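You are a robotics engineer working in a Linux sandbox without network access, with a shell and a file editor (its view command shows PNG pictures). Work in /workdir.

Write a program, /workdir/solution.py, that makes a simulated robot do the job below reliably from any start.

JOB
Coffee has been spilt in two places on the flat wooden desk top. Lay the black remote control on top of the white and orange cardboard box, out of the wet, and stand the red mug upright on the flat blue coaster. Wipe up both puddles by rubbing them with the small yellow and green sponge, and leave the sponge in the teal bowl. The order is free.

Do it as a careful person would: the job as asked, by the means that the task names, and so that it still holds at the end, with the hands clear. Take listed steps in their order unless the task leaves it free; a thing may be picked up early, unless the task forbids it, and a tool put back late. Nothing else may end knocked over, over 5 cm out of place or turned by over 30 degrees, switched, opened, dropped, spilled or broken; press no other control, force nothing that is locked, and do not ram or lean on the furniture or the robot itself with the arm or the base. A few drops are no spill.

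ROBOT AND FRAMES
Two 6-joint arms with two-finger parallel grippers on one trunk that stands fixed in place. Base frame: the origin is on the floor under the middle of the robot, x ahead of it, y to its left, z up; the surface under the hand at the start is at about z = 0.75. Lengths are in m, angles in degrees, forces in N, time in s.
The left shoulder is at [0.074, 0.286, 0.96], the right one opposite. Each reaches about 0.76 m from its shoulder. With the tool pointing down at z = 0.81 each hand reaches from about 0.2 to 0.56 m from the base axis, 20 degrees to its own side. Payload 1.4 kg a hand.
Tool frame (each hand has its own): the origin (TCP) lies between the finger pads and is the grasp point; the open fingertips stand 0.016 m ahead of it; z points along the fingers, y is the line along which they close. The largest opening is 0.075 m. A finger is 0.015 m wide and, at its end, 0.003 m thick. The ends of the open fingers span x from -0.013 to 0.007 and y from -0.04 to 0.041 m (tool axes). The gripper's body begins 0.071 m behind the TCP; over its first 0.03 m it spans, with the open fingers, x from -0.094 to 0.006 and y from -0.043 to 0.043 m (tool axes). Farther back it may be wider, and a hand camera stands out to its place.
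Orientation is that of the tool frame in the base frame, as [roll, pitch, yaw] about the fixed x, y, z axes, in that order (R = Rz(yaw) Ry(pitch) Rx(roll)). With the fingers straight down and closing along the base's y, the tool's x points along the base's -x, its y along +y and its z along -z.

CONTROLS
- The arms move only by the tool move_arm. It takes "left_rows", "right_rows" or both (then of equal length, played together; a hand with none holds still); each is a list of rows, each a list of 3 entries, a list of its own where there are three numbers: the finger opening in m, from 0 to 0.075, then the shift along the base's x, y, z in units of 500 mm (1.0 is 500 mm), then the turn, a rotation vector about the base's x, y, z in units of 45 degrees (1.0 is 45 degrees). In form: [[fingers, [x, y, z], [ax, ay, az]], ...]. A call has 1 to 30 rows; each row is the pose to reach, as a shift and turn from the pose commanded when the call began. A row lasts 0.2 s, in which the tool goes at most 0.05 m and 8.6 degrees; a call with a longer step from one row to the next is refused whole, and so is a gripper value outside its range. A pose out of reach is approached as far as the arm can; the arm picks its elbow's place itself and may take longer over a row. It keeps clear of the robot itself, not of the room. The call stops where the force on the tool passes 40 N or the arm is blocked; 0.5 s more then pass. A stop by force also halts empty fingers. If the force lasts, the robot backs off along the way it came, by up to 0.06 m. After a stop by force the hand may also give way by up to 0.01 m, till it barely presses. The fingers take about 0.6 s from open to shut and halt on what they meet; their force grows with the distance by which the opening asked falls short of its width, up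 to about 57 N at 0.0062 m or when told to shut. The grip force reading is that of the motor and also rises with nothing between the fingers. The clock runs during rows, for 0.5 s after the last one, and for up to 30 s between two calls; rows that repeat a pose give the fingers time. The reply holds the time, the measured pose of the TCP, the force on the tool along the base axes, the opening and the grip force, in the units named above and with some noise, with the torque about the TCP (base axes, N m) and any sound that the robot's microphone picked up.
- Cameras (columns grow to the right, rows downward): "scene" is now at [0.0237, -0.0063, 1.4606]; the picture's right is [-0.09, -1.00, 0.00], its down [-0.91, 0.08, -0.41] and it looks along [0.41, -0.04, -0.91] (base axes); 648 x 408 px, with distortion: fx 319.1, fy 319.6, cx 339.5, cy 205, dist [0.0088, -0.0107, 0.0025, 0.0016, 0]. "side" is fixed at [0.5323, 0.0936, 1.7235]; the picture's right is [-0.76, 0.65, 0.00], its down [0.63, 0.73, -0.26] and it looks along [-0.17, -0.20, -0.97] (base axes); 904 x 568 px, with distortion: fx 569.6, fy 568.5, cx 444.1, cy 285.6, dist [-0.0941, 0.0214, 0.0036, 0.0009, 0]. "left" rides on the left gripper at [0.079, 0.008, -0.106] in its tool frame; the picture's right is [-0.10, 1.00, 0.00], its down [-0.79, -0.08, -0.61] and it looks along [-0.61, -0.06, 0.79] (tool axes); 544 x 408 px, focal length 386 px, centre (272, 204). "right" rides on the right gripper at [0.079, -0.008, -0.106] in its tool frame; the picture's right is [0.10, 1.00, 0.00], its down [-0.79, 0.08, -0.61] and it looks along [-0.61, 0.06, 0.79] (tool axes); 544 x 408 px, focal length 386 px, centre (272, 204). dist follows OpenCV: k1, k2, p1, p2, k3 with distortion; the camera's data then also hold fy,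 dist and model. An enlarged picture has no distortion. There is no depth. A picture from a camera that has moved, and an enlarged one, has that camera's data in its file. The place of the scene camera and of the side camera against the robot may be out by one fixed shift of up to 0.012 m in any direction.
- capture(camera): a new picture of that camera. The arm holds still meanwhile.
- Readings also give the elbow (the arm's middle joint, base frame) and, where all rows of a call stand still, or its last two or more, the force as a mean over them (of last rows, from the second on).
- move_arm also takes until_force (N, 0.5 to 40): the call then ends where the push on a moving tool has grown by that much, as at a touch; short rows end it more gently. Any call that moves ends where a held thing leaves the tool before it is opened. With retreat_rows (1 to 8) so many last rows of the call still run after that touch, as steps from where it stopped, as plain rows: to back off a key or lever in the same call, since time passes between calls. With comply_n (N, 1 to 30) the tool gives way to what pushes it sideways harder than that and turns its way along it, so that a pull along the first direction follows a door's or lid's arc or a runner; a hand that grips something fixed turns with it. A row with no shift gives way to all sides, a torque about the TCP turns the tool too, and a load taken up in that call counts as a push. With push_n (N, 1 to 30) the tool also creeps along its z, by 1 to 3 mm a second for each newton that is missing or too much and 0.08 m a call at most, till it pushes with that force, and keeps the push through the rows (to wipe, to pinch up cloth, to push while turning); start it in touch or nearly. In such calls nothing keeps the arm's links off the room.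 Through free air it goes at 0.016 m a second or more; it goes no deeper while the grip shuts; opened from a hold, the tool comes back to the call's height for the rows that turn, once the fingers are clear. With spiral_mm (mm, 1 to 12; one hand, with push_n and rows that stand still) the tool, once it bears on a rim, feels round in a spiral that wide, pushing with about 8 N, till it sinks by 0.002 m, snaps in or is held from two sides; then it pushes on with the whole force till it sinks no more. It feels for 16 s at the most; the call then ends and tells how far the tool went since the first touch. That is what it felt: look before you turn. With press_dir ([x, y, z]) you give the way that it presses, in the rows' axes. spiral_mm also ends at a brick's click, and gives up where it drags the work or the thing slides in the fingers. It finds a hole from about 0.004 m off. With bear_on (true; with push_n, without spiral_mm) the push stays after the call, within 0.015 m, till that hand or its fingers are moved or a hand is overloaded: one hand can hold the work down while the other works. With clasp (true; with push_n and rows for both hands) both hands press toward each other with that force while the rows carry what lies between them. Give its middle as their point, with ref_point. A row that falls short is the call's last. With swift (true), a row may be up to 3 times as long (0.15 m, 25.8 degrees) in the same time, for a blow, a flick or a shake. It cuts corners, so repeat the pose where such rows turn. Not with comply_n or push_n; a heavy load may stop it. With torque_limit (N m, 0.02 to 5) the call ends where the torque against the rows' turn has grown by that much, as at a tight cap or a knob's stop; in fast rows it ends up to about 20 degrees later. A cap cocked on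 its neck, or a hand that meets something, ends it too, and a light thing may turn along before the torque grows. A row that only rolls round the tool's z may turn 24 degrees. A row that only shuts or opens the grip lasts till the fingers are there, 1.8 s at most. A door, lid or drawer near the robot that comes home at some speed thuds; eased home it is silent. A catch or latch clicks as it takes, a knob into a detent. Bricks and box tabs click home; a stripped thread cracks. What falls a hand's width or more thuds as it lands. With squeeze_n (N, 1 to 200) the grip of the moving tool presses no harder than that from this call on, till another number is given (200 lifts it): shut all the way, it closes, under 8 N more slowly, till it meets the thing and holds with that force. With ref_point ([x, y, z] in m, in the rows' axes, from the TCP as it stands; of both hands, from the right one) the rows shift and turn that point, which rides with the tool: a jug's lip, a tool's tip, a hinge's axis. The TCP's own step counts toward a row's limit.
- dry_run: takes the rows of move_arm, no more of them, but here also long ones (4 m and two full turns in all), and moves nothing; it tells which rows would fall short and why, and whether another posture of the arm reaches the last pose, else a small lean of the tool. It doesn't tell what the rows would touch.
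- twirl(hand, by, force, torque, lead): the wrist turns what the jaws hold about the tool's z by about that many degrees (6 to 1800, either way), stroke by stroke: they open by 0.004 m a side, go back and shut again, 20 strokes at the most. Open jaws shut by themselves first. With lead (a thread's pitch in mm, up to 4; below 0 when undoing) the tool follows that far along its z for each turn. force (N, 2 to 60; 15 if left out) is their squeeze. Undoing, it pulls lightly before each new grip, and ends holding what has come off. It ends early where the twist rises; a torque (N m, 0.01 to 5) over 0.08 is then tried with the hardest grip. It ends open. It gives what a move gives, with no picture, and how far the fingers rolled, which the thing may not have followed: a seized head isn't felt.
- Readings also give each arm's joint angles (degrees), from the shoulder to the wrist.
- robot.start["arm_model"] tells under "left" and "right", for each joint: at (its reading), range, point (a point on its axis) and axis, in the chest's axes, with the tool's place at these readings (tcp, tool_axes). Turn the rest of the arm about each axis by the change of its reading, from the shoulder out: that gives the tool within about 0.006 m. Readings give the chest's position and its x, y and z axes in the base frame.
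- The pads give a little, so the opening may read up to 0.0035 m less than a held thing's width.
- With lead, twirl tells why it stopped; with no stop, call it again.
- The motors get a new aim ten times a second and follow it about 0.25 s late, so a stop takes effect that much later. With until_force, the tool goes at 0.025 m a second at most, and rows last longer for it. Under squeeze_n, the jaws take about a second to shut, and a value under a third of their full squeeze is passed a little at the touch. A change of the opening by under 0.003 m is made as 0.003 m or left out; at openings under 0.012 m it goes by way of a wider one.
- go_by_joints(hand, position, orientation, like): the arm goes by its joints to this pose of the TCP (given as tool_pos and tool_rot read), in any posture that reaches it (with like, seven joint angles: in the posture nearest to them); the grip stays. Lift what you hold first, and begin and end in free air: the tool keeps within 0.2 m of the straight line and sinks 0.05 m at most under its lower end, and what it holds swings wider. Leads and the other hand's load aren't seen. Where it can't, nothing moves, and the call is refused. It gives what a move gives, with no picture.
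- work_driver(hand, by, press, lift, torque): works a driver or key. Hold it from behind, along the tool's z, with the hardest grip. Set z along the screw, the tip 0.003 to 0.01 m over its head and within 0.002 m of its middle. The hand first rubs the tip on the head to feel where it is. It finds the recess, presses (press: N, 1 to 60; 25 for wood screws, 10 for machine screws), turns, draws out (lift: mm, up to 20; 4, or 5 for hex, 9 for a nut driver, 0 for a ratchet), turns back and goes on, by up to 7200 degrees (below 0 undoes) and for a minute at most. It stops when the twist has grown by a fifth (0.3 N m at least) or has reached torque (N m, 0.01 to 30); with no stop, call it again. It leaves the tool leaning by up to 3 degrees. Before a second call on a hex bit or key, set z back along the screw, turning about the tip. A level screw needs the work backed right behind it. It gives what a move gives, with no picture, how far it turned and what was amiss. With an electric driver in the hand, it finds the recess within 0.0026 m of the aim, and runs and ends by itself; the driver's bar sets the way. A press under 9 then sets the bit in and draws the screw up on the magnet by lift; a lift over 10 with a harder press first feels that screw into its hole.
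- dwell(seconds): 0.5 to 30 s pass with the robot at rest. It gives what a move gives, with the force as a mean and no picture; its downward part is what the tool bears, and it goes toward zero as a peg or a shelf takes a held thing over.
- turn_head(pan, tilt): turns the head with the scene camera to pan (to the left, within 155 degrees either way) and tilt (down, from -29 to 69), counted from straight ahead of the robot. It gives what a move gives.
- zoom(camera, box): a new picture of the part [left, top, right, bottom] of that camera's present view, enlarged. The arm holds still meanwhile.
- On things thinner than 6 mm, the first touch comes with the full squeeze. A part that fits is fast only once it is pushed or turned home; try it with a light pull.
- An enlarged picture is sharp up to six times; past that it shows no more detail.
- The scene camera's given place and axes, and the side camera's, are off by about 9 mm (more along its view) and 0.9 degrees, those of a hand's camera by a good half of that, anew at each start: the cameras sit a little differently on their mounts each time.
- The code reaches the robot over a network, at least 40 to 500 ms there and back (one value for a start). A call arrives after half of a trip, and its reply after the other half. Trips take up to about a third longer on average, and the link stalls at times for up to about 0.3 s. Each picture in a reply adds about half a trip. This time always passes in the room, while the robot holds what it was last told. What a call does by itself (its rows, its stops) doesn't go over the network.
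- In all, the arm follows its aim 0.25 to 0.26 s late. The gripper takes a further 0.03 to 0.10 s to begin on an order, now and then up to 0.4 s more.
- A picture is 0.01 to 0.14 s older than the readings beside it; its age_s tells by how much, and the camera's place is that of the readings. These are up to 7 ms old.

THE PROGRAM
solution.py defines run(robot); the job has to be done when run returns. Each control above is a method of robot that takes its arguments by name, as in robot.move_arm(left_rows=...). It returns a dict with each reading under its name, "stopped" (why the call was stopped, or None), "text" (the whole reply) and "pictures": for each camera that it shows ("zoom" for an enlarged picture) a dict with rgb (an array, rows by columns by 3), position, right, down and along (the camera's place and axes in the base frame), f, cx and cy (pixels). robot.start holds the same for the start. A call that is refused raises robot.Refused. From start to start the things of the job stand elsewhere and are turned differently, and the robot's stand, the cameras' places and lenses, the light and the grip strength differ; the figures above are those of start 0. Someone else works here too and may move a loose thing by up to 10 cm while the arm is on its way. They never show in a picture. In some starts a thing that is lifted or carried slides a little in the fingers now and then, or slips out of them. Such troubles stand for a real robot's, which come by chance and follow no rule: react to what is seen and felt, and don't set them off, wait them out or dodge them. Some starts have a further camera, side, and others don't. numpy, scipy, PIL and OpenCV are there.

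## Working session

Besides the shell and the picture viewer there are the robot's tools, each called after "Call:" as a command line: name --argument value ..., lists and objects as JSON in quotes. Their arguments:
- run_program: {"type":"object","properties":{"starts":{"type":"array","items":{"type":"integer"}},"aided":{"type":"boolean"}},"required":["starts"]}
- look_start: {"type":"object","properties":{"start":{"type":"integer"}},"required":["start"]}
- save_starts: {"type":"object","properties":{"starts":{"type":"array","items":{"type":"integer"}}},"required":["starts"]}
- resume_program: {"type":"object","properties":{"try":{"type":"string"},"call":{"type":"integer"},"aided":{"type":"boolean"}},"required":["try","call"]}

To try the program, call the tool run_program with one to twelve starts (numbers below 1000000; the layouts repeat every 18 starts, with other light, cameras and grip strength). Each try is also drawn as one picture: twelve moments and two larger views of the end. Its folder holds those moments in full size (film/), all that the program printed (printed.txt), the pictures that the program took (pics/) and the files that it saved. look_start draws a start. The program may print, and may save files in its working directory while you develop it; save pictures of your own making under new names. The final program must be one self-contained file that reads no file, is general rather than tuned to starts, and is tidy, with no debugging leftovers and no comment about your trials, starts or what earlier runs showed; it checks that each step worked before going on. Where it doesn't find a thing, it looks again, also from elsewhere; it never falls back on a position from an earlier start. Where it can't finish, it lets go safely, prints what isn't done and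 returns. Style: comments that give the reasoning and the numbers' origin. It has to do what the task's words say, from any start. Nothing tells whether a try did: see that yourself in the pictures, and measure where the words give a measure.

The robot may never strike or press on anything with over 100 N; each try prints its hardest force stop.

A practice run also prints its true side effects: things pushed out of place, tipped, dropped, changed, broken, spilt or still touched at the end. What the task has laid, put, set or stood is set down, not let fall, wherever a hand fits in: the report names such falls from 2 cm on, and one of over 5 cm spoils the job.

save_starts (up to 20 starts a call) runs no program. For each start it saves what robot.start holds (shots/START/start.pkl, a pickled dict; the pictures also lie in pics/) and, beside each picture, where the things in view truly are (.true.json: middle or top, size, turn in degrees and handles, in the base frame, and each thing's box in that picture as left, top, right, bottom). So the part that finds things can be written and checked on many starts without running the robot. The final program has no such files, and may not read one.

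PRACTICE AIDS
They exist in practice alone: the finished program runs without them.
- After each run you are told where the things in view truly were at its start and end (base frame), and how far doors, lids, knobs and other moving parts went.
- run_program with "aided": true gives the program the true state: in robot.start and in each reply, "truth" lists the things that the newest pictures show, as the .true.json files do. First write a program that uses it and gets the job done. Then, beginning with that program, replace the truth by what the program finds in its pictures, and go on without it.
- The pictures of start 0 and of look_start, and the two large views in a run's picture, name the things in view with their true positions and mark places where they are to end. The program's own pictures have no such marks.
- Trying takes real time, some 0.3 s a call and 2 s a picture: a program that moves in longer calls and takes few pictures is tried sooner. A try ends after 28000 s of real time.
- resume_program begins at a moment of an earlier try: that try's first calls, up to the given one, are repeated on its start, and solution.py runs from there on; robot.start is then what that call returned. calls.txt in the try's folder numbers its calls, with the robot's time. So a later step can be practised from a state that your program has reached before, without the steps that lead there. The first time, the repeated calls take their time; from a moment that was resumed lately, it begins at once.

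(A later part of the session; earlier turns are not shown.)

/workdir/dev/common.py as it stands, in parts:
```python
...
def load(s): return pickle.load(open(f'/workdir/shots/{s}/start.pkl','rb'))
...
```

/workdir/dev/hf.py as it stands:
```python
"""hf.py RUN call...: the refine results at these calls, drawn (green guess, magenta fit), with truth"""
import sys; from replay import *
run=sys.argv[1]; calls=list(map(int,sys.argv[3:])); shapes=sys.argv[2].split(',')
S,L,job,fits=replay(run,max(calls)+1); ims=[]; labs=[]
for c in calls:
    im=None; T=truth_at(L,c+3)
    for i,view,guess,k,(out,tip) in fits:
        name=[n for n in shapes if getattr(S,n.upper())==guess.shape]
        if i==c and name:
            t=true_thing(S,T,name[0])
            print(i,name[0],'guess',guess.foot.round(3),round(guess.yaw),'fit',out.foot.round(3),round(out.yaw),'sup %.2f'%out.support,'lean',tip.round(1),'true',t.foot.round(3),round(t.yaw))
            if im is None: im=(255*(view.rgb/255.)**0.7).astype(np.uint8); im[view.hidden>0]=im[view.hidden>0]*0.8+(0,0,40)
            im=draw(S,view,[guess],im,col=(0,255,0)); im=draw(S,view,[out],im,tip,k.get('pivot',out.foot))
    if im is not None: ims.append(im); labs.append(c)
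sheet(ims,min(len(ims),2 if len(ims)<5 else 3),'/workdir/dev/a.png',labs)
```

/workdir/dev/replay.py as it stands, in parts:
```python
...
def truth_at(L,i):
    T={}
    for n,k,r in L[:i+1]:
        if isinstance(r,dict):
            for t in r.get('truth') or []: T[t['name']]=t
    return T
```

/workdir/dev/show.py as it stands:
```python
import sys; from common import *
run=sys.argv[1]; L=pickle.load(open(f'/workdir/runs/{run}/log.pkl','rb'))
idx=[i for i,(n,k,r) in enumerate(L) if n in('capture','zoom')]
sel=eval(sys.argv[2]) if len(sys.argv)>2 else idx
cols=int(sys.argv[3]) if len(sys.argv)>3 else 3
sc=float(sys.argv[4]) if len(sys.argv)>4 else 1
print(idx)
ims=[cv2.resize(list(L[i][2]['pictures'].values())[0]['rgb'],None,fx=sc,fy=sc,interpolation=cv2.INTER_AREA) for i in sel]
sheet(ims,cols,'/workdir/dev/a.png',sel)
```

```bash
cd /workdir; cat dev/common.py; ls runs/013_start19; cat runs/013_start19/printed.txt | head -30; python dev/tl.py 013_start19 0 400 | tail -120
```

```text
import pickle, json, glob, os, numpy as np, cv2
def load(s): return pickle.load(open(f'/workdir/shots/{s}/start.pkl','rb'))
def truth(s):
    T={}
    for f in glob.glob(f'/workdir/shots/{s}/pics/*.true.json'):
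        for t in json.load(open(f))['things']: T.setdefault(t['name'],t)
    return T
def sheet(ims,cols,path,labels=None):
    h=max(i.shape[0] for i in ims); w=max(i.shape[1] for i in ims)
    rows=(len(ims)+cols-1)//cols
    out=np.zeros((rows*h,cols*w,3),np.uint8)
    for k,i in enumerate(ims):
        i=np.ascontiguousarray(i).copy()
        if labels: cv2.putText(i,str(labels[k]),(4,18),0,0.6,(255,255,0),2)
        r,c=divmod(k,cols); out[r*h:r*h+i.shape[0],c*w:c*w+i.shape[1]]=i
    cv2.imwrite(path,out[...,::-1])
from scipy.spatial.transform import Rotation as Rot
from scipy.optimize import least_squares
np.set_printoptions(precision=4,suppress=True,linewidth=170)
def cam(p):
    K=np.array([[p['f'],0,p['cx']],[0,p.get('fy',p['f']),p['cy']],[0,0,1.]])
    return K,np.array(p.get('dist',np.zeros(5)),float),Rot.from_matrix(np.array([p['right'],p['down'],p['along']]).T).as_matrix(),np.array(p['position'],float)
def ray(p,uv):
    K,D,R,c=cam(p); n=cv2.undistortPoints(np.array(uv,float).reshape(-1,1,2),K,D).reshape(-1,2)
    return c,np.c_[n,np.ones(len(n))]@R.T
def proj(p,X,R=None,c=None):
    K,D,R0,c0=cam(p); R=R0 if R is None else R; c=c0 if c is None else c
    return cv2.projectPoints((np.array(X,float).reshape(-1,3)-c)@R,np.zeros(3),np.zeros(3),K,D)[0].reshape(-1,2)
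def true_thing(S,T,name):
    key={'mug':'mug','coaster':'printed coaster','box':'thermal box','remote':'remote control','bowl':'food bowl','sponge':'sponge'}[name]
    t=T[key]; c=np.array(t['centre'],float); shape=getattr(S,name.upper())
    if name=='sponge':
        k=np.array(t['corners'])[:,:2]; e=[k[1]-k[0],k[2]-k[1]]; e=max(e,key=np.linalg.norm)
        return S.Thing(shape,np.r_[c[:2],c[2]-0.016],S.bearing(e))
    yaw=t['yaw']+(90 if name=='remote' else 0); c[2]=t['foot_top_z'][0]
    if name=='mug': c=c-0.019*S.along(yaw)
    return S.Thing(shape,c,yaw)
def draw(S,view,things,im=None,lean=None,pivot=None,col=(255,0,255)):
    im=(255*(view.rgb/255.)**0.7).astype(np.uint8) if im is None else im
    for t in things:
        P=S.outline(view,t)[0]
        if t.shape is S.MUG: P=np.vstack([P,t.handle()])
        if lean is not None: P=(P-pivot)@S.turn(lean)+pivot
        for q in view.project(P):
            if np.abs(q).max()<5000: cv2.circle(im,(int(round(q[0])),int(round(q[1]))),1,col,-1)
    return im
calls.txt
film
film.png
log.pkl
pics
printed.txt
solution.py
While standing the mug on the coaster: the mug has been moved.
While laying the remote on the box: there is no way to take the remote where it has to go.
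While laying the remote on the box: there is no way to take the remote where it has to go.
  STOP 140.5 stopped in row 4 (right hand): the held thing left the tool; the comma
  STOP 177.1 stopped in row 4 (right hand): the held thing left the tool; the comma
  STOP 202.6 stopped in row 4 (right hand): the held thing left the tool; the comma
Not done: laying the remote on the box.
44 63s l n1 [0.602 0.157 0.855] lag[-1 -1  3] h22 t56 w8.0 g54 F[ 1 -1  1]  mug[0.618, 0.142, 0.819],77.0,6
45 65s l n2 [0.602 0.157 0.855] lag[-1 -1  3] h22 t56 w49.5 g0 F[0 0 1]  mug[0.621, 0.144, 0.814],77.0,0
46 67s l n4 [0.587 0.154 0.886] lag[ -2   2 -10] h22 t55 w49.5 g0 F[ 0  1 -2] 
47 68s l n1 [0.587 0.154 0.886] lag[ -2   2 -10] h22 t55 w49.5 g0 F[ 0  1 -2] 
48 73s l n20 [0.262 0.421 0.974] lag[-1 -1 -2] h27 t2 w74.5 g0 F[ 1 -1 -4] 
49 74s l n2 [0.24  0.429 0.997] lag[ 0 -1 -3] h30 t1 w74.5 g0 F[-2 -2 -3] 
50 z:scene
51 82s l n19 [ 0.349 -0.018  0.864] lag[-3  2  5] h2 t25 w65.5 g0 F[-3  4  0] 
52 z:scene
53 c:left
54 85s l n8 [ 0.44  -0.014  0.803] lag[-4  0  3] h3 t25 w65.5 g0 F[-7  5  2] 
55 c:left
56 86s l n1 [ 0.446 -0.011  0.796] lag[-3  0  4] h3 t25 w65.5 g0 F[-3  3  1] 
57 87s l n1 [ 0.446 -0.012  0.788] lag[-2  1  4] h3 t25 w65.5 g0 F[-6  4  0] 
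58 88s l n1 [ 0.447 -0.014  0.783] lag[1 0 7] h3 t25 w65.5 g0 F[-1  1  2] 
59 89s l n1 [ 0.446 -0.014  0.777] lag[ 3 -1  9] h3 t26 w65.5 g0 F[0 0 2] 
60 90s l n1 [ 0.444 -0.011  0.768] lag[2 0 7] h3 t26 w65.5 g0 F[-1 -1  3] 
61 92s l n2 [ 0.444 -0.012  0.767] lag[2 0 7] h3 t26 w41.5 g53 F[ 3 -4  4]  rem[0.44, -0.014, 0.76],-88.0,0
62 94s l n5 [ 0.44  -0.008  0.8  ] lag[ -4   4 -12] h3 t24 w41.5 g53 F[-1  0 -3]  rem[0.435, -0.01, 0.792],-88.0,3
63 95s l n1 [ 0.442 -0.011  0.811] lag[ -6   5 -13] h3 t24 w41.5 g52 F[-4  2 -4]  rem[0.437, -0.013, 0.803],-88.0,1
64 99s l n15 [0.464 0.182 0.882] lag[-2  0 -2] h-71 t26 w41.5 g53 F[-4 -1 -2]  rem[0.463, 0.185, 0.869],-161.0,3
65 z:scene
66 101s l n1 [0.464 0.187 0.878] lag[-1  0 -1] h-71 t26 w41.5 g53 F[3 0 2]  rem[0.463, 0.19, 0.866],-161.0,3
67 102s l n1 [0.461 0.188 0.873] lag[-2  1 -1] h-71 t26 w41.5 g53 F[ 1 -1  0]  rem[0.46, 0.191, 0.861],-161.0,3
68 103s l n1 [0.464 0.186 0.872] lag[0 1 3] h-71 t26 w41.5 g53 F[0 0 2]  rem[0.463, 0.19, 0.859],-161.0,3
69 104s l n1 [0.461 0.187 0.865] lag[-1  2  1] h-71 t26 w41.5 g53 F[-1  0  0]  rem[0.46, 0.19, 0.853],-161.0,3
70 104s l n1 [0.462 0.186 0.86 ] lag[-1  2  2] h-71 t26 w41.5 g53 F[0 0 0]  rem[0.462, 0.19, 0.848],-161.0,3
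71 106s l n1 [0.462 0.186 0.855] lag[-2  2  2] h-71 t26 w41.5 g53 F[1 0 1]  rem[0.461, 0.19, 0.843],-161.0,3
72 106s l n1 [0.463 0.186 0.852] lag[-1  2  3] h-71 t26 w41.5 g53 F[1 0 1]  rem[0.462, 0.19, 0.839],-161.0,3
73 107s l n1 [0.463 0.186 0.847] lag[0 2 3] h-71 t26 w41.5 g53 F[1 0 0]  rem[0.462, 0.19, 0.834],-161.0,3
74 108s l n1 [0.461 0.187 0.842] lag[-2  2  3] h-71 t26 w41.5 g53 F[0 0 0]  rem[0.46, 0.19, 0.829],-161.0,3
75 109s l n1 [0.463 0.186 0.838] lag[-1  2  5] h-71 t26 w41.5 g53 F[0 0 2]  rem[0.463, 0.189, 0.826],-161.0,3
76 110s l n1 [0.466 0.184 0.837] lag[2 0 8] h-71 t27 w41.5 g53 F[0 0 3]  rem[0.465, 0.188, 0.825],-161.0,3
77 111s l n1 [0.466 0.183 0.838] lag[ 1 -1  5] h-72 t26 w41.5 g52 F[-6  1  0]  rem[0.465, 0.187, 0.826],-161.0,2
78 113s l n2 [0.466 0.183 0.838] lag[ 1 -1  5] h-71 t26 w66.5 g0 F[ 0  0 -1]  rem[0.465, 0.187, 0.823],-161.0,0
79 114s l n4 [0.459 0.198 0.87 ] lag[-2  0 -8] h-71 t25 w66.5 g0 F[ 1 -1 -2] 
80 115s l n1 [0.458 0.198 0.877] lag[-3  0 -8] h-71 t25 w66.5 g0 F[ 0  0 -2] 
81 120s l n19 [0.239 0.428 0.992] lag[-1 -2 -8] h29 t1 w75.0 g0 F[ 0  0 -2] 
82 z:scene
83 z:scene
84 z:scene
85 130s r n17 [ 0.296 -0.213  0.855] lag[ 2 -2  0] h69 t25 w75.0 g0 F[ 1 -1  1] 
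86 z:scene
87 c:right
88 132s r n4 [ 0.294 -0.184  0.821] lag[3 0 4] h72 t26 w75.0 g0 F[ 0 -1  3] 
89 c:right
90 134s r n1 [ 0.288 -0.181  0.812] lag[3 1 3] h72 t26 w75.0 g0 F[ 0 -1  2] 
91 135s r n1 [ 0.288 -0.182  0.804] lag[2 2 3] h72 t26 w75.0 g0 F[-1  1  4] 
92 136s r n1 [ 0.288 -0.184  0.794] lag[1 1 1] h72 t25 w75.0 g0 F[-1  1  1] 
93 137s r n1 [ 0.29  -0.182  0.787] lag[1 2 2] h73 t25 w75.0 g0 F[0 0 2] 
94 138s r n1 [ 0.289 -0.183  0.781] lag[1 1 2] h72 t25 w75.0 g0 F[0 1 4] 
95 139s r n2 [ 0.289 -0.183  0.781] lag[1 1 1] h72 t26 w40.0 g8 F[-1  1  2]  spo[0.286, -0.198, 0.766],None,None
96 140s r n4 [ 0.285 -0.184  0.823] lag[-3 -1 -3] h72 t25 w39.8 g7 F[ 0 -1 -2] stopped in row 4 (right hand): the held thing left the tool; spo[0.283, -0.2, 0.804],None,None
97 141s r n1 [ 0.285 -0.184  0.822] lag[-4 -1 -3] h72 t25 w39.8 g7 F[-1 -1 -2]  spo[0.282, -0.2, 0.804],None,None
98 142s r n1 [ 0.289 -0.183  0.827] lag[-4  0 -2] h72 t25 w39.8 g7 F[ 1  0 -2]  spo[0.286, -0.198, 0.808],None,None
99 146s r n16 [ 0.33  -0.357  0.846] lag[-3  2 -2] h-9 t25 w39.8 g7 F[ 0  0 -2]  spo[0.325, -0.352, 0.826],None,None
100 z:scene
101 z:scene
102 z:scene
103 154s r n20 [ 0.255 -0.006  0.814] lag[ 0 -2  1] h65 t26 w39.8 g6 F[-2 -3  0]  spo[0.262, -0.031, 0.792],None,None
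104 155s r n1 [ 0.255 -0.006  0.814] lag[ 0 -2  1] h65 t26 w39.8 g7 F[-1 -3  1] 
105 156s r n1 [ 0.25  -0.003  0.809] lag[3 1 3] h65 t25 w39.8 g7 F[-2 -3  2]  spo[0.256, -0.027, 0.787],None,None
106 157s r n1 [ 0.25  -0.002  0.806] lag[1 3 4] h65 t25 w39.8 g6 F[0 0 4]  spo[0.256, -0.026, 0.785],None,None
107 158s r n1 [ 0.25  -0.005  0.803] lag[0 3 5] h65 t26 w39.8 g7 F[-1  1  2]  spo[0.256, -0.029, 0.781],None,None
108 159s r n1 [ 0.251 -0.007  0.798] lag[0 1 4] h65 t25 w39.8 g7 F[-3 -2  3]  spo[0.257, -0.03, 0.776],None,None
109 160s r n1 [ 0.251 -0.007  0.792] lag[ 0 -1  2] h65 t25 w39.8 g7 F[0 0 2]  spo[0.256, -0.031, 0.771],None,None
110 161s r n1 [ 0.251 -0.006  0.789] lag[ 0 -2  3] h65 t25 w40.0 g6 F[-2 -2  2]  spo[0.257, -0.03, 0.768],None,None
111 162s r n1 [ 0.251 -0.004  0.786] lag[-1 -2  4] h65 t25 w40.0 g7 F[-2 -2  5]  spo[0.257, -0.03, 0.767],None,None
112 163s r n1 [ 0.251 -0.004  0.784] lag[-2 -1  6] h65 t25 w40.0 g8 F[-2 -5  6]  spo[0.257, -0.029, 0.767],None,None
113 164s r n1 [ 0.252 -0.004  0.782] lag[-1 -1  8] h65 t25 w40.0 g9 F[-3 -4  7]  spo[0.257, -0.029, 0.766],None,None
114 166s r n6 [ 0.317 -0.029  0.781] lag[-7 12  7] h67 t27 w40.0 g8 F[-6 -1  6]  spo[0.316, -0.047, 0.766],None,None
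115 168s r n6 [ 0.268 -0.003  0.784] lag[18  9  9] h64 t28 w40.0 g8 F[4 1 2]  spo[0.278, -0.029, 0.767],None,None
116 170s r n6 [ 0.316 -0.036  0.782] lag[-4 12  8] h66 t27 w40.0 g8 F[-5 -1  4]  spo[0.316, -0.054, 0.766],None,None
117 172s r n6 [ 0.265 -0.01   0.783] lag[19  8  9] h64 t28 w40.0 g8 F[5 1 1]  spo[0.275, -0.036, 0.767],None,None
118 174s r n6 [ 0.313 -0.045  0.782] lag[-5 12  8] h66 t27 w40.0 g8 F[-6 -1  5]  spo[0.312, -0.062, 0.766],None,None
119 175s r n6 [ 0.264 -0.019  0.784] lag[22  7  9] h64 t28 w40.0 g7 F[6 1 2]  spo[0.274, -0.045, 0.767],None,None
120 177s r n4 [ 0.263 -0.021  0.818] lag[-3 -3 -6] h65 t24 w39.8 g7 F[-1  1 -2] stopped in row 4 (right hand): the held thing left the tool; spo[0.266, -0.044, 0.797],None,None
121 178s r n1 [ 0.263 -0.02   0.819] lag[-3 -3 -5] h65 t24 w39.8 g7 F[ 1  3 -2]  spo[0.266, -0.043, 0.797],None,None
122 182s r n14 [ 0.487 -0.05   0.813] lag[0 3 3] h12 t25 w39.8 g6 F[-5 -2  1]  spo[0.483, -0.062, 0.793],None,None
123 183s r n1 [ 0.484 -0.056  0.806] lag[-1  2  0] h11 t25 w39.8 g7 F[3 3 0]  spo[0.48, -0.067, 0.785],None,None
124 184s r n1 [ 0.484 -0.056  0.805] lag[-2  0  3] h11 t25 w39.8 g7 F[-5 -2  1] 
125 185s r n1 [ 0.484 -0.055  0.801] lag[-3 -1  3] h11 t25 w39.8 g7 F[-5 -3  1]  spo[0.481, -0.067, 0.781],None,None
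126 186s r n1 [ 0.485 -0.054  0.796] lag[-4 -1  2] h11 t25 w39.8 g7 F[-6 -3  2]  spo[0.482, -0.066, 0.777],None,None
127 186s r n1 [ 0.487 -0.053  0.794] lag[-3  0  4] h11 t25 w39.8 g7 F[-7 -5  1]  spo[0.483, -0.066, 0.774],None,None
128 188s r n1 [ 0.489 -0.052  0.791] lag[1 2 5] h11 t26 w39.8 g6 F[-1 -1  2]  spo[0.486, -0.064, 0.772],None,None
129 188s r n1 [ 0.488 -0.053  0.787] lag[4 3 5] h11 t26 w40.0 g7 F[4 2 1]  spo[0.485, -0.065, 0.768],None,None
130 189s r n1 [ 0.488 -0.052  0.784] lag[6 5 6] h11 t26 w40.0 g8 F[0 1 2]  spo[0.485, -0.065, 0.767],None,None
131 190s r n1 [ 0.488 -0.052  0.782] lag[8 7 8] h11 t27 w40.0 g8 F[4 4 3]  spo[0.485, -0.065, 0.766],None,None
132 192s r n5 [ 0.499 -0.116  0.782] lag[ 9 18  8] h12 t28 w40.0 g8 F[2 3 2]  spo[0.495, -0.122, 0.766],None,None
133 194s r n5 [ 0.482 -0.066  0.784] lag[ 9 -5 10] h10 t27 w40.0 g7 F[-2 -4  2]  spo[0.481, -0.083, 0.767],None,None
134 196s r n5 [ 0.492 -0.118  0.783] lag[ 8 18  9] h12 t28 w40.0 g8 F[6 7 1]  spo[0.487, -0.124, 0.766],None,None
135 198s r n5 [ 0.476 -0.069  0.783] lag[11 -7  9] h10 t27 w40.0 g7 F[-3 -4  3]  spo[0.475, -0.086, 0.767],None,None
136 199s r n5 [ 0.486 -0.118  0.782] lag[10 19  8] h12 t28 w40.0 g8 F[3 4 1]  spo[0.482, -0.124, 0.766],None,None
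137 201s r n5 [ 0.468 -0.07   0.783] lag[10 -6  9] h10 t27 w40.0 g7 F[-6 -6  3]  spo[0.467, -0.086, 0.767],None,None
138 203s r n4 [ 0.458 -0.076  0.816] lag[-4 -1 -7] h11 t24 w39.8 g7 F[-2  1 -2] stopped in row 4 (right hand): the held thing left the tool; spo[0.454, -0.087, 0.796],None,None
139 204s r n1 [ 0.459 -0.077  0.817] lag[-3 -2 -7] h11 t24 w39.8 g8 F[ 5  5 -2]  spo[0.455, -0.088, 0.796],None,None
140 208s r n19 [ 0.327 -0.367  0.844] lag[ 2 -2 -1] h-10 t25 w39.8 g7 F[ 4  0 -1]  spo[0.322, -0.362, 0.825],None,None
141 z:scene
142 z:scene spo[0.321, -0.362, 0.824],None,None
143 z:scene
144 214s r n13 [ 0.5   -0.253  0.856] lag[ 0 -2  0] h16 t25 w39.8 g7 F[-6 -2 -1]  spo[0.494, -0.259, 0.837],None,None
145 z:scene
146 216s r n1 [ 0.504 -0.245  0.85 ] lag[-2 -2 -1] h17 t25 w39.8 g7 F[-6 -1  0]  spo[0.498, -0.251, 0.831],None,None
147 217s r n1 [ 0.505 -0.246  0.847] lag[-3 -2  1] h17 t25 w39.8 g7 F[-9 -1  0]  spo[0.499, -0.251, 0.828],None,None
148 218s r n1 [ 0.507 -0.245  0.842] lag[-2 -2  1] h17 t25 w39.8 g7 F[-2 -1  1]  spo[0.501, -0.25, 0.823],None,None
149 219s r n1 [ 0.51  -0.246  0.842] lag[ 2 -2  6] h17 t26 w39.8 g7 F[-3  1  2]  spo[0.504, -0.25, 0.822],None,None
150 220s r n1 [ 0.505 -0.245  0.833] lag[ 1 -1  2] h17 t25 w39.8 g7 F[6 0 2]  spo[0.498, -0.251, 0.814],None,None
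151 221s r n1 [ 0.506 -0.245  0.83 ] lag[ 1 -1  4] h17 t26 w39.8 g7 F[-1 -1  2]  spo[0.5, -0.25, 0.812],None,None
152 222s r n1 [ 0.507 -0.245  0.826] lag[3 0 5] h17 t26 w39.8 g7 F[-2 -1  2]  spo[0.501, -0.25, 0.807],None,None
153 222s r n1 [ 0.506 -0.247  0.821] lag[ 2 -1  5] h17 t26 w39.8 g7 F[4 0 0]  spo[0.499, -0.25, 0.801],None,None
154 223s r n1 [ 0.507 -0.245  0.815] lag[3 0 4] h17 t26 w39.8 g7 F[0 0 2]  spo[0.501, -0.25, 0.797],None,None
155 224s r n1 [ 0.506 -0.246  0.812] lag[4 0 6] h17 t26 w39.8 g7 F[ 0 -1  1]  spo[0.501, -0.25, 0.794],None,None
156 225s r n1 [ 0.507 -0.245  0.807] lag[4 0 6] h17 t26 w39.8 g7 F[0 0 2]  spo[0.501, -0.251, 0.788],None,None
157 226s r n1 [ 0.507 -0.246  0.803] lag[5 0 7] h17 t26 w39.8 g7 F[ 0 -1  3]  spo[0.501, -0.251, 0.786],None,None
158 227s r n1 [ 0.507 -0.247  0.803] lag[ 0 -1  3] h17 t26 w39.8 g7 F[-7 -1  1]  spo[0.501, -0.251, 0.785],None,None
159 229s r n2 [ 0.507 -0.248  0.802] lag[ 0 -2  2] h17 t25 w75.0 g0 F[-4  0  2]  spo[0.502, -0.257, 0.783],None,None
160 230s r n4 [ 0.494 -0.25   0.84 ] lag[ 1  0 -4] h17 t25 w74.7 g0 F[2 2 0]  spo[0.503, -0.26, 0.78],None,None
161 231s r n2 [ 0.49  -0.251  0.878] lag[-2 -1 -7] h17 t24 w74.7 g0 F[ 1  1 -3] 
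162 235s r n14 [ 0.238 -0.429  0.996] lag[-2  1 -4] h-30 t1 w74.7 g0 F[ 1  0 -2] 
163 z:scene
```

```bash
cd /workdir/dev; python hf.py 013_start19 remote,box 50 82 83 163
```

```text
While standing the mug on the coaster: the mug has been moved.
While laying the remote on the box: there is no way to take the remote where it has to go.
While laying the remote on the box: there is no way to take the remote where it has to go.
50 box guess [0.467 0.171 0.753] -75 fit [0.467 0.17  0.753] -71 sup 0.93 lean [0. 0. 0.] true [0.459 0.183 0.753] -71
50 remote guess [ 0.449 -0.029  0.75 ] 0 fit [ 0.449 -0.029  0.75 ] 2 sup 0.99 lean [0. 0. 0.] true [ 0.44  -0.015  0.75 ] 2
50 remote guess [ 0.448 -0.03   0.75 ] 0 fit [ 0.449 -0.029  0.75 ] 2 sup 0.99 lean [0. 0. 0.] true [ 0.44  -0.015  0.75 ] 2
50 remote guess [ 0.675 -0.48   0.75 ] -38 fit [ 0.679 -0.482  0.75 ] -40 sup 0.53 lean [0. 0. 0.] true [ 0.44  -0.015  0.75 ] 2
82 box guess [0.468 0.171 0.753] -68 fit [0.467 0.17  0.753] -71 sup 0.76 lean [0. 0. 0.] true [0.459 0.183 0.753] -71
82 remote guess [0.559 0.05  0.75 ] 0 fit [0.559 0.05  0.75 ] 1 sup 0.53 lean [0. 0. 0.] true [0.465 0.187 0.813] -71
82 remote guess [ 0.675 -0.48   0.75 ] -38 fit [ 0.679 -0.482  0.75 ] -40 sup 0.54 lean [0. 0. 0.] true [0.465 0.187 0.813] -71
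83 box guess [0.468 0.171 0.753] -68 fit [0.467 0.17  0.753] -71 sup 0.75 lean [0. 0. 0.] true [0.459 0.183 0.753] -71
83 remote guess [0.559 0.05  0.75 ] 0 fit [0.559 0.05  0.75 ] 1 sup 0.53 lean [0. 0. 0.] true [0.465 0.187 0.813] -71
83 remote guess [ 0.675 -0.48   0.75 ] -38 fit [ 0.679 -0.482  0.75 ] -40 sup 0.54 lean [0. 0. 0.] true [0.465 0.187 0.813] -71
163 box guess [0.468 0.172 0.753] -68 fit [0.467 0.17  0.753] -71 sup 0.76 lean [0. 0. 0.] true [0.459 0.183 0.753] -71
163 remote guess [0.559 0.05  0.75 ] 0 fit [0.559 0.05  0.75 ] 1 sup 0.53 lean [0. 0. 0.] true [0.465 0.187 0.813] -71
163 remote guess [ 0.675 -0.48   0.75 ] -38 fit [ 0.679 -0.482  0.75 ] -40 sup 0.53 lean [0. 0. 0.] true [0.465 0.187 0.813] -71
163 remote guess [ 0.507 -0.251  0.75 ] -82 fit [ 0.5   -0.253  0.75 ] -73 sup 0.25 lean [0. 0. 0.] true [0.465 0.187 0.813] -71
```

View /workdir/dev/a.png

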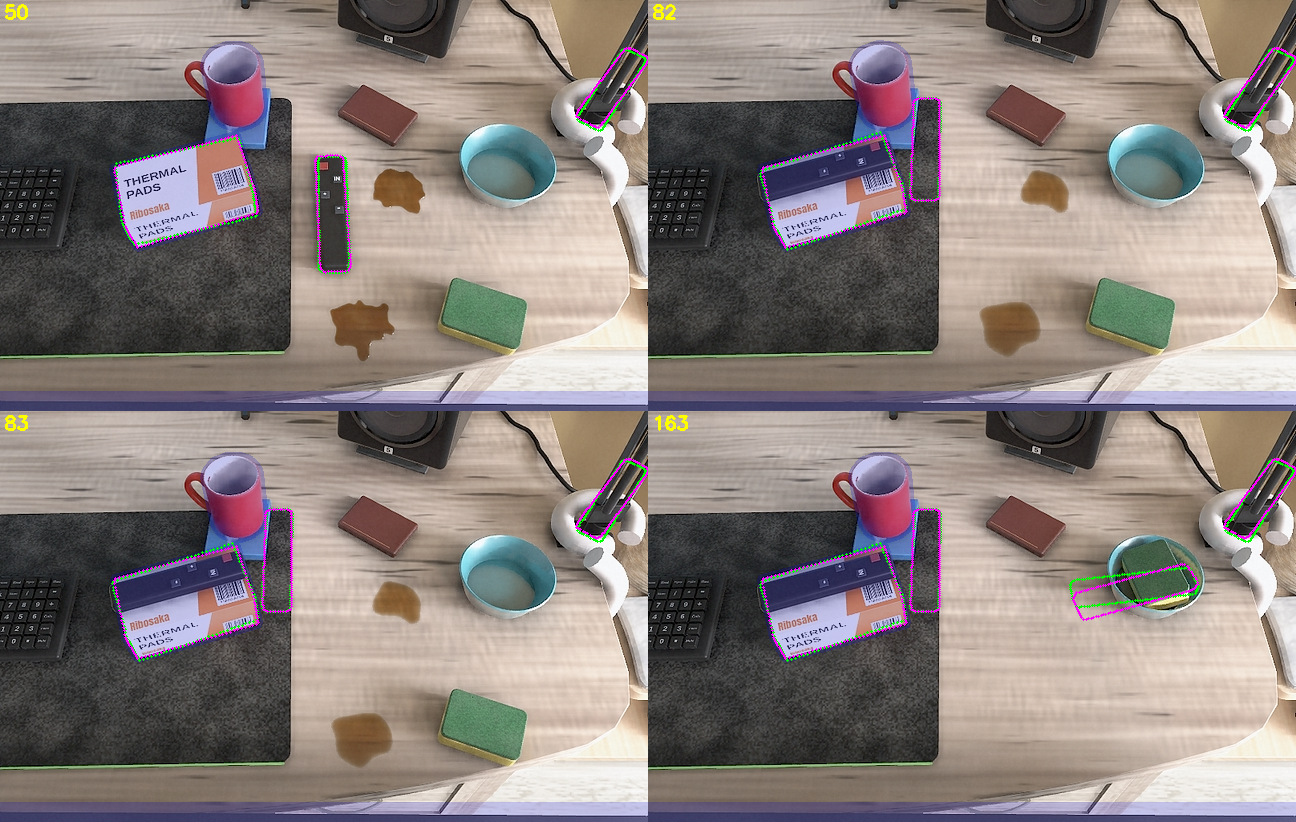

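```bash
cd /workdir/dev; python tl.py 013_start29 58 84 | cut -c1-260; python hf.py 013_start29 remote,box 79 80 | head -30
```

```text
58 80s l n5 [0.547 0.01  0.799] lag[ -8   5 -19] h4 t38 w41.4 g53 F[-6  5 -3]  rem[0.57, 0.015, 0.783],-87.0,4
59 81s l n1 [0.556 0.006 0.818] lag[ -8   7 -20] h4 t40 w41.4 g54 F[-7  5 -2]  rem[0.578, 0.008, 0.802],-87.0,1
60 85s l n18 [0.36  0.219 0.888] lag[-2 -3 -4] h26 t40 w41.3 g52 F[ 2 -2  0]  rem[0.38, 0.228, 0.871],-64.0,6
61 z:scene
62 87s l n1 [0.351 0.228 0.882] lag[-5 -1 -4] h27 t40 w41.3 g53 F[ 3 -2 -1]  rem[0.369, 0.239, 0.865],-63.0,7
63 88s l n1 [0.353 0.228 0.881] lag[-5 -1 -1] h27 t40 w41.3 g53 F[-1  0  2]  rem[0.372, 0.238, 0.865],-63.0,6
64 89s l n1 [0.354 0.227 0.876] lag[-5 -1 -1] h27 t40 w41.3 g53 F[-1  0  3]  rem[0.374, 0.238, 0.86],-63.0,6
65 90s l n1 [0.353 0.228 0.87 ] lag[-5  0 -1] h27 t40 w41.3 g53 F[-1 -1  1]  rem[0.373, 0.238, 0.855],-63.0,6
66 91s l n1 [0.354 0.227 0.866] lag[-4  0 -1] h27 t40 w41.3 g53 F[-2  0  1]  rem[0.373, 0.238, 0.85],-63.0,6
67 92s l n1 [0.353 0.228 0.861] lag[-5  0 -1] h27 t40 w41.3 g53 F[0 0 1]  rem[0.373, 0.238, 0.845],-63.0,6
68 93s l n1 [0.354 0.227 0.856] lag[-4  0 -1] h27 t40 w41.3 g53 F[ 0 -1  0]  rem[0.374, 0.238, 0.839],-63.0,6
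69 94s l n1 [0.353 0.227 0.851] lag[-5  0 -1] h27 t40 w41.3 g53 F[0 0 1]  rem[0.373, 0.238, 0.835],-63.0,6
70 95s l n1 [0.354 0.227 0.846] lag[-5  0  0] h27 t40 w41.3 g53 F[ 0 -1  2]  rem[0.373, 0.238, 0.83],-63.0,6
71 96s l n1 [0.354 0.227 0.841] lag[-4  0  0] h27 t40 w41.3 g53 F[0 1 1]  rem[0.374, 0.238, 0.825],-63.0,6
72 97s l n1 [0.357 0.227 0.839] lag[-1  0  2] h27 t41 w41.3 g53 F[ 1 -1  2]  rem[0.377, 0.237, 0.823],-63.0,6
73 98s l n1 [0.359 0.226 0.838] lag[ 4 -1  6] h27 t42 w41.3 g53 F[0 1 5]  rem[0.379, 0.238, 0.823],-63.0,5
74 99s l n1 [0.36  0.226 0.838] lag[2 0 5] h27 t41 w41.3 g53 F[-4  3  2]  rem[0.38, 0.238, 0.823],-63.0,6
75 100s l n2 [0.361 0.226 0.839] lag[2 0 5] h27 t41 w66.2 g0 F[0 0 0] ['heard: click, click'] rem[0.359, 0.271, 0.765],118.0,180
76 102s l n4 [0.342 0.223 0.873] lag[-3  3 -6] h27 t40 w66.2 g0 F[ 4  0 -3] 
77 103s l n1 [0.342 0.221 0.88 ] lag[-3  2 -5] h27 t40 w66.2 g0 F[ 2  1 -5] 
78 106s l n11 [0.237 0.432 1.   ] lag[-3  2  0] h30 t0 w75.0 g0 F[-3 -2 -3] 
79 z:scene
80 z:scene
81 z:scene
82 117s r n20 [ 0.296 -0.184  0.855] lag[ 0 -2  0] h-270 t25 w75.0 g0 F[-3 -1  0] 
83 z:scene
84 c:right
While laying the remote on the box: there is no way to take the remote where it has to go.
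While laying the remote on the box: there is no way to take the remote where it has to go.
79 box guess [0.343 0.162 0.753] 30 fit [0.344 0.161 0.753] 27 sup 0.98 lean [0. 0. 0.] true [0.331 0.154 0.753] -153
79 remote guess [ 0.715 -0.474  0.75 ] -38 fit [ 0.712 -0.473  0.75 ] -38 sup 0.54 lean [0. 0. 0.] true [0.359 0.271 0.755] 208
80 box guess [0.343 0.162 0.753] 30 fit [0.344 0.161 0.753] 27 sup 0.98 lean [0. 0. 0.] true [0.331 0.154 0.753] -153
80 remote guess [ 0.715 -0.474  0.75 ] -38 fit [ 0.712 -0.473  0.75 ] -38 sup 0.54 lean [0. 0. 0.] true [0.359 0.271 0.755] 208
```

View /workdir/dev/a.png

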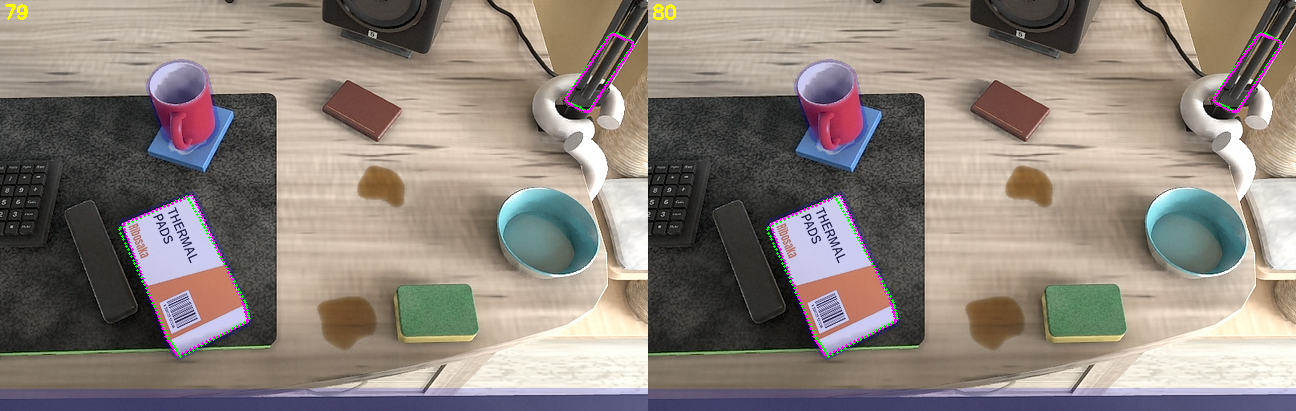

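```bash
cd /workdir/dev; python tl.py 013_start29 0 200 | grep -n "box\[" | cut -c1-60,150-400; python - <<'E'
from replay import *
L=pickle.load(open('/workdir/runs/013_start29/log.pkl','rb'))
for i in (50,61,74,75,79): print(i,{k:(t['centre'],t.get('yaw')) for k,t in truth_at(L,i).items() if k in('thermal box','remote control')})
E
```

```text
1:0 start rem[0.579, 0.008, 0.76],-87.0,0 box[0.38, 0.239, 0-0.16, 0.766],None,None bowl[0.386, -0.316, 0.771],-4.0,0
47:46 67s l n20 [0.492 0.005 0.862] lag[0 2 3] h3 t40 w65.9 
50 {'remote control': ([0.579, 0.008, 0.76], -87.0), 'thermal box': ([0.331, 0.154, 0.783], -153.0)}
61 {'remote control': ([0.38, 0.228, 0.871], -64.0), 'thermal box': ([0.331, 0.154, 0.783], -153.0)}
74 {'remote control': ([0.38, 0.238, 0.823], -63.0), 'thermal box': ([0.331, 0.154, 0.783], -153.0)}
75 {'remote control': ([0.359, 0.271, 0.765], 118.0), 'thermal box': ([0.331, 0.154, 0.783], -153.0)}
79 {'remote control': ([0.359, 0.271, 0.765], 118.0), 'thermal box': ([0.331, 0.154, 0.783], -153.0)}
```

```bash
cd /workdir/dev; cat ../runs/013_start32/printed.txt | grep -v STOP; python tl.py 013_start32 80 400 | cut -c1-200 | awk '/z:|c:|n[0-9][0-9]| n[3-9] /' | sed 's/stopped in row.*the comma//; s/,None,None//' | head -90
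```

```text
While wiping up the coffee: there is no way to take the sponge where it has to go.
While wiping up the coffee: there is no way to take the sponge where it has to go.
Not done: wiping up the coffee.
84 96s l n4 [0.428 0.198 0.874] lag[-4 -2 -8] h-89 t25 w66.5 g0 F[ 1 -1 -2] 
86 101s l n20 [0.24  0.428 0.996] lag[ 0 -2 -4] h29 t1 w75.0 g0 F[ 2  0 -1] 
88 z:scene
89 109s r n20 [ 0.316 -0.263  0.854] lag[-2 -3  0] h-265 t24 w75.0 g0 F[-5  0  0] 
91 z:scene
92 c:right
93 112s r n5 [ 0.302 -0.189  0.818] lag[2 2 2] h-256 t25 w75.0 g0 F[ 2 -2  2] 
94 c:right
103 120s r n4 [ 0.3   -0.191  0.815] lag[-3 -2 -4] h-254 t25 w39.3 g6 F[ 0 -1 -4]  spo[0.305, -0.22, 0.803]
105 126s r n20 [ 0.332 -0.348  0.836] lag[-2  2 -4] h-4 t25 w39.3 g6 F[-3  2 -2]  spo[0.302, -0.343, 0.827]
107 z:scene
108 z:scene
109 z:scene
110 134s r n19 [ 0.24  -0.05   0.815] lag[1 0 1] h77 t25 w39.3 g5 F[ 1 -1  0]  spo[0.227, -0.072, 0.804]
122 144s r n5 [ 0.306 -0.068  0.77 ] lag[-4  8  4] h77 t27 w39.3 g6 F[-6 -1  4]  spo[0.29, -0.091, 0.766]
123 146s r n5 [ 0.247 -0.055  0.771] lag[14  8  5] h77 t27 w39.3 g6 F[4 0 2]  spo[0.236, -0.078, 0.766]
124 148s r n5 [ 0.304 -0.077  0.771] lag[-3  6  5] h77 t26 w39.3 g6 F[-5 -1  4]  spo[0.29, -0.1, 0.766]
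125 149s r n5 [ 0.245 -0.062  0.771] lag[14  8  5] h77 t27 w39.3 g6 F[4 2 0]  spo[0.235, -0.085, 0.766]
126 151s r n5 [ 0.304 -0.086  0.77 ] lag[-3  5  4] h77 t26 w39.3 g6 F[-6  0  4]  spo[0.289, -0.109, 0.766]
127 152s r n5 [ 0.246 -0.07   0.771] lag[16  8  5] h77 t27 w39.3 g6 F[ 5  2 -1]  spo[0.236, -0.093, 0.766]
128 154s r n4 [ 0.242 -0.073  0.806] lag[-1 -1 -5] h77 t24 w39.3 g5 F[-1  2 -3]  spo[0.228, -0.095, 0.795]
129 158s r n14 [ 0.476 -0.09   0.812] lag[1 2 2] h8 t25 w39.0 g5 F[-5 -2  1]  spo[0.444, -0.085, 0.802]
142 169s r n5 [ 0.491 -0.15   0.769] lag[10 15  7] h8 t27 w39.3 g5 F[2 4 0]  spo[0.458, -0.144, 0.767]
143 170s r n5 [ 0.477 -0.099  0.771] lag[10 -7  9] h7 t27 w39.3 g6 F[-4 -3  3]  spo[0.446, -0.099, 0.766]
144 172s r n5 [ 0.485 -0.155  0.768] lag[10 11  6] h8 t27 w39.3 g6 F[3 5 0]  spo[0.452, -0.148, 0.767]
145 174s r n5 [ 0.469 -0.099  0.771] lag[ 8 -6  9] h7 t27 w39.3 g5 F[-2 -4  2]  spo[0.438, -0.099, 0.766]
146 175s r n5 [ 0.479 -0.154  0.768] lag[10 13  6] h8 t27 w39.3 g6 F[4 4 1]  spo[0.446, -0.147, 0.767]
147 177s r n5 [ 0.466 -0.102  0.77 ] lag[11 -8  8] h7 t27 w39.3 g6 F[-6 -7  4]  spo[0.435, -0.102, 0.766]
148 178s r n4 [ 0.462 -0.105  0.802] lag[-1  0 -8] h8 t24 w39.0 g5 F[-3 -1 -2]  spo[0.429, -0.1, 0.792]
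149 182s r n17 [ 0.33  -0.364  0.845] lag[ 3 -1  0] h-10 t25 w39.0 g5 F[ 2 -2 -1]  spo[0.301, -0.358, 0.836]
150 z:scene
151 z:scene spo[0.301, -0.357, 0.836]
152 z:scene
153 189s r n17 [ 0.48  -0.109  0.812] lag[0 0 2] h6 t25 w39.3 g6 F[-4 -2  1]  spo[0.45, -0.104, 0.802]
165 200s r n5 [ 0.491 -0.16   0.77 ] lag[ 8 11  4] h7 t26 w39.3 g6 F[4 4 1]  spo[0.459, -0.153, 0.767]
166 201s r n5 [ 0.48  -0.113  0.773] lag[ 7 -5  7] h6 t26 w39.3 g6 F[-6 -6  2]  spo[0.449, -0.112, 0.767]
167 203s r n5 [ 0.485 -0.16   0.77 ] lag[10 12  4] h7 t27 w39.3 g5 F[4 4 1]  spo[0.453, -0.153, 0.767]
168 205s r n5 [ 0.469 -0.113  0.773] lag[ 6 -4  7] h6 t26 w39.3 g6 F[-4 -3  2]  spo[0.438, -0.111, 0.767]
169 206s r n5 [ 0.474 -0.162  0.77 ] lag[ 8 11  3] h7 t27 w39.3 g6 F[5 3 0]  spo[0.441, -0.154, 0.767]
170 208s r n5 [ 0.46  -0.114  0.772] lag[ 5 -4  6] h6 t26 w39.3 g5 F[-3 -4  2]  spo[0.429, -0.113, 0.767]
171 209s r n4 [ 0.454 -0.118  0.805] lag[-2 -2 -8] h6 t24 w39.3 g5 F[-1  0 -2]  spo[0.422, -0.112, 0.794]
172 213s r n16 [ 0.328 -0.361  0.845] lag[1 1 0] h-10 t25 w39.3 g5 F[ 2  0 -1]  spo[0.299, -0.353, 0.835]
173 z:scene
174 z:scene
175 z:scene
176 219s r n16 [ 0.48  -0.139  0.812] lag[-3 -2  2] h6 t24 w39.3 g5 F[-5 -2  2]  spo[0.449, -0.134, 0.802]
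185 227s r n3 [ 0.493 -0.167  0.776] lag[-2  1 -2] h6 t24 w39.3 g5 F[ 4  3 -2]  spo[0.462, -0.161, 0.768]
186 228s r n4 [ 0.487 -0.122  0.78 ] lag[ 0 -3  2] h6 t25 w39.3 g6 F[-5 -2  1]  spo[0.457, -0.118, 0.771]
187 230s r n4 [ 0.49  -0.164  0.775] lag[ 0  4 -3] h6 t25 w39.3 g5 F[ 4  2 -2]  spo[0.458, -0.158, 0.768]
188 231s r n4 [ 0.48  -0.108  0.781] lag[-1  0  3] h6 t25 w39.3 g5 F[-3 -2  0]  spo[0.45, -0.104, 0.771]
189 233s r n4 [ 0.486 -0.166  0.776] lag[ 1  3 -3] h6 t25 w39.3 g6 F[ 7  4 -2]  spo[0.454, -0.16, 0.768]
190 234s r n4 [ 0.477 -0.108  0.78 ] lag[1 0 1] h6 t25 w39.3 g5 F[-4 -2  1]  spo[0.446, -0.104, 0.77]
191 235s r n3 [ 0.475 -0.109  0.81 ] lag[ -3  -2 -10] h6 t24 w39.3 g5 F[-4 -4 -2]  spo[0.444, -0.105, 0.8]
192 239s r n17 [ 0.334 -0.359  0.842] lag[ 3  0 -3] h-10 t25 w39.3 g5 F[ 4  1 -1]  spo[0.306, -0.351, 0.833]
193 z:scene spo[0.305, -0.351, 0.833]
194 z:scene spo[0.304, -0.351, 0.833]
195 z:scene
196 246s r n16 [ 0.49  -0.137  0.812] lag[-1  0  2] h6 t25 w39.3 g5 F[-4 -1  1]  spo[0.459, -0.133, 0.802]
210 258s r n4 [ 0.485 -0.112  0.776] lag[ 2 -3  6] h6 t26 w39.3 g5 F[-4 -4  2]  spo[0.455, -0.108, 0.768]
211 260s r n4 [ 0.49  -0.161  0.772] lag[4 8 2] h6 t26 w39.3 g6 F[5 4 0]  spo[0.458, -0.154, 0.767]
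212 261s r n4 [ 0.478 -0.111  0.776] lag[ 1 -1  5] h6 t26 w39.3 g5 F[-5 -4  1]  spo[0.448, -0.108, 0.768]
213 262s r n4 [ 0.476 -0.113  0.807] lag[-3 -2 -8] h6 t24 w39.3 g6 F[ 0  1 -2]  spo[0.444, -0.108, 0.797]
214 266s r n17 [ 0.33  -0.361  0.846] lag[ 0 -1  1] h-10 t25 w39.3 g6 F[ 6 -2 -1]  spo[0.302, -0.354, 0.836]
215 z:scene
216 z:scene
217 z:scene
218 273s r n16 [ 0.482 -0.133  0.812] lag[-2 -2  2] h19 t25 w39.3 g6 F[-6 -3 -1]  spo[0.452, -0.136, 0.801]
230 284s r n3 [ 0.496 -0.161  0.771] lag[6 9 5] h19 t26 w39.3 g6 F[2 2 1]  spo[0.464, -0.16, 0.767]
231 285s r n3 [ 0.486 -0.136  0.771] lag[10 -5  5] h18 t26 w39.3 g6 F[-1 -3  2]  spo[0.457, -0.142, 0.766]
232 286s r n3 [ 0.492 -0.161  0.77 ] lag[5 9 3] h19 t27 w39.3 g6 F[5 4 0]  spo[0.461, -0.161, 0.767]
233 287s r n3 [ 0.483 -0.136  0.77 ] lag[12 -4  4] h18 t27 w39.3 g6 F[4 0 0]  spo[0.454, -0.143, 0.766]
234 288s r n3 [ 0.49  -0.161  0.77 ] lag[ 5 11  4] h19 t27 w39.3 g6 F[ 5  3 -1]  spo[0.458, -0.16, 0.767]
235 290s r n3 [ 0.479 -0.138  0.77 ] lag[13 -5  4] h18 t27 w39.3 g6 F[4 0 0]  spo[0.45, -0.145, 0.766]
236 291s r n4 [ 0.472 -0.141  0.802] lag[-4 -2 -8] h19 t24 w39.3 g5 F[ 0  2 -3]  spo[0.442, -0.142, 0.791]
237 294s r n10 [ 0.516 -0.275  0.849] lag[-4  1 -7] h13 t24 w39.3 g5 F[-1  1 -2]  spo[0.486, -0.277, 0.84]
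238 z:scene
253 307s r n4 [ 0.512 -0.278  0.844] lag[ 2  0 -4] h13 t25 w75.0 g0 F[ 4  1 -1]  spo[0.495, -0.278, 0.807]
255 312s r n14 [ 0.243 -0.429  0.994] lag[ 3  1 -6] h-30 t1 w75.0 g0 F[ 2 -1 -1]  spo[0.505, -0.289, 0.802]
256 z:scene
257 z:scene
258 z:scene
```

```bash
cd /workdir/dev; python show.py 013_start32 "[92,94,107,150,152,175,195,217,256]" 3 0.7 >/dev/null; python tl.py 013_start32 92 106 | cut -c1-200; python tl.py 013_start32 237 256 | cut -c1-200
```

```text
92 c:right
93 112s r n5 [ 0.302 -0.189  0.818] lag[2 2 2] h-256 t25 w75.0 g0 F[ 2 -2  2] 
94 c:right
95 113s r n1 [ 0.3   -0.192  0.807] lag[-4  1 -1] h-254 t25 w75.0 g0 F[-3  1  0] 
96 114s r n1 [ 0.304 -0.192  0.801] lag[-3  0  1] h-254 t25 w75.0 g0 F[-4  0  1] 
97 114s r n1 [ 0.308 -0.19   0.795] lag[1 1 2] h-254 t25 w75.0 g0 F[0 1 2] 
98 115s r n1 [ 0.305 -0.191  0.787] lag[3 1 3] h-254 t25 w75.0 g0 F[1 0 2] 
99 116s r n1 [ 0.303 -0.192  0.778] lag[2 0 2] h-254 t25 w75.0 g0 F[-1  0  3] 
100 117s r n1 [ 0.303 -0.191  0.774] lag[3 0 3] h-254 t25 w75.0 g0 F[2 0 2] 
101 118s r n2 [ 0.302 -0.19   0.774] lag[2 1 2] h-254 t25 w39.3 g5 F[-1 -1  1] stopped in row 2 (right hand): the held thing left the tool; spo[0.309, -0.219, 0.766],None,None
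102 119s r n1 [ 0.303 -0.19   0.774] lag[2 1 2] h-254 t25 w39.3 g6 F[ 2 -1  1] 
103 120s r n4 [ 0.3   -0.191  0.815] lag[-3 -2 -4] h-254 t25 w39.3 g6 F[ 0 -1 -4]  spo[0.305, -0.22, 0.803],None,None
104 121s r n1 [ 0.304 -0.19   0.818] lag[-3 -1 -5] h-254 t25 w39.3 g5 F[ 0  0 -1]  spo[0.309, -0.218, 0.807],None,None
105 126s r n20 [ 0.332 -0.348  0.836] lag[-2  2 -4] h-4 t25 w39.3 g6 F[-3  2 -2]  spo[0.302, -0.343, 0.827],None,None
106 127s r n2 [ 0.331 -0.357  0.845] lag[-2  2 -4] h-10 t25 w39.3 g5 F[ 0  0 -2]  spo[0.301, -0.35, 0.836],None,None
237 294s r n10 [ 0.516 -0.275  0.849] lag[-4  1 -7] h13 t24 w39.3 g5 F[-1  1 -2]  spo[0.486, -0.277, 0.84],None,None
238 z:scene
239 295s r n1 [ 0.526 -0.276  0.855] lag[-1  1  4] h13 t25 w39.3 g5 F[-6  1  0]  spo[0.496, -0.277, 0.845],None,None
240 296s r n1 [ 0.526 -0.275  0.853] lag[2 1 7] h13 t26 w39.3 g6 F[-1  0  2]  spo[0.496, -0.277, 0.843],None,None
241 296s r n1 [ 0.521 -0.276  0.846] lag[1 1 5] h13 t25 w39.3 g5 F[0 0 2]  spo[0.491, -0.278, 0.836],None,None
242 297s r n1 [ 0.523 -0.276  0.842] lag[1 0 6] h13 t25 w39.3 g5 F[3 1 1]  spo[0.493, -0.277, 0.832],None,None
243 298s r n1 [ 0.523 -0.275  0.835] lag[1 0 4] h13 t25 w39.3 g5 F[1 0 2]  spo[0.493, -0.277, 0.826],None,None
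244 299s r n1 [ 0.524 -0.276  0.832] lag[3 0 6] h13 t25 w39.3 g5 F[0 1 1]  spo[0.494, -0.277, 0.822],None,None
245 300s r n1 [ 0.522 -0.276  0.826] lag[2 0 5] h13 t25 w39.3 g5 F[-4  0  2]  spo[0.492, -0.278, 0.817],None,None
246 300s r n1 [ 0.523 -0.276  0.821] lag[2 0 5] h13 t25 w39.3 g5 F[0 1 1]  spo[0.493, -0.278, 0.812],None,None
247 301s r n1 [ 0.524 -0.276  0.817] lag[ 3 -1  6] h13 t25 w39.3 g5 F[0 0 2]  spo[0.494, -0.278, 0.809],None,None
248 302s r n1 [ 0.524 -0.276  0.813] lag[ 5 -1  7] h13 t26 w39.3 g5 F[2 1 0]  spo[0.494, -0.278, 0.807],None,None
249 303s r n1 [ 0.524 -0.276  0.81 ] lag[ 7 -1  9] h13 t26 w39.3 g5 F[2 1 2]  spo[0.494, -0.278, 0.806],None,None
250 304s r n1 [ 0.525 -0.275  0.807] lag[ 9 -1 11] h13 t27 w39.3 g5 F[1 0 3]  spo[0.495, -0.278, 0.805],None,None
251 304s r n1 [ 0.526 -0.276  0.808] lag[0 0 5] h13 t26 w39.3 g5 F[-6  0  0]  spo[0.495, -0.278, 0.806],None,None
252 306s r n2 [ 0.527 -0.275  0.81 ] lag[2 0 6] h13 t26 w75.0 g0 F[0 0 2]  spo[0.498, -0.28, 0.806],None,None
253 307s r n4 [ 0.512 -0.278  0.844] lag[ 2  0 -4] h13 t25 w75.0 g0 F[ 4  1 -1]  spo[0.495, -0.278, 0.807],None,None
254 308s r n2 [ 0.507 -0.279  0.877] lag[-3 -1 -8] h13 t24 w75.0 g0 F[-1  0 -2]  spo[0.496, -0.278, 0.807],None,None
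255 312s r n14 [ 0.243 -0.429  0.994] lag[ 3  1 -6] h-30 t1 w75.0 g0 F[ 2 -1 -1]  spo[0.505, -0.289, 0.802],None,None
256 z:scene
```

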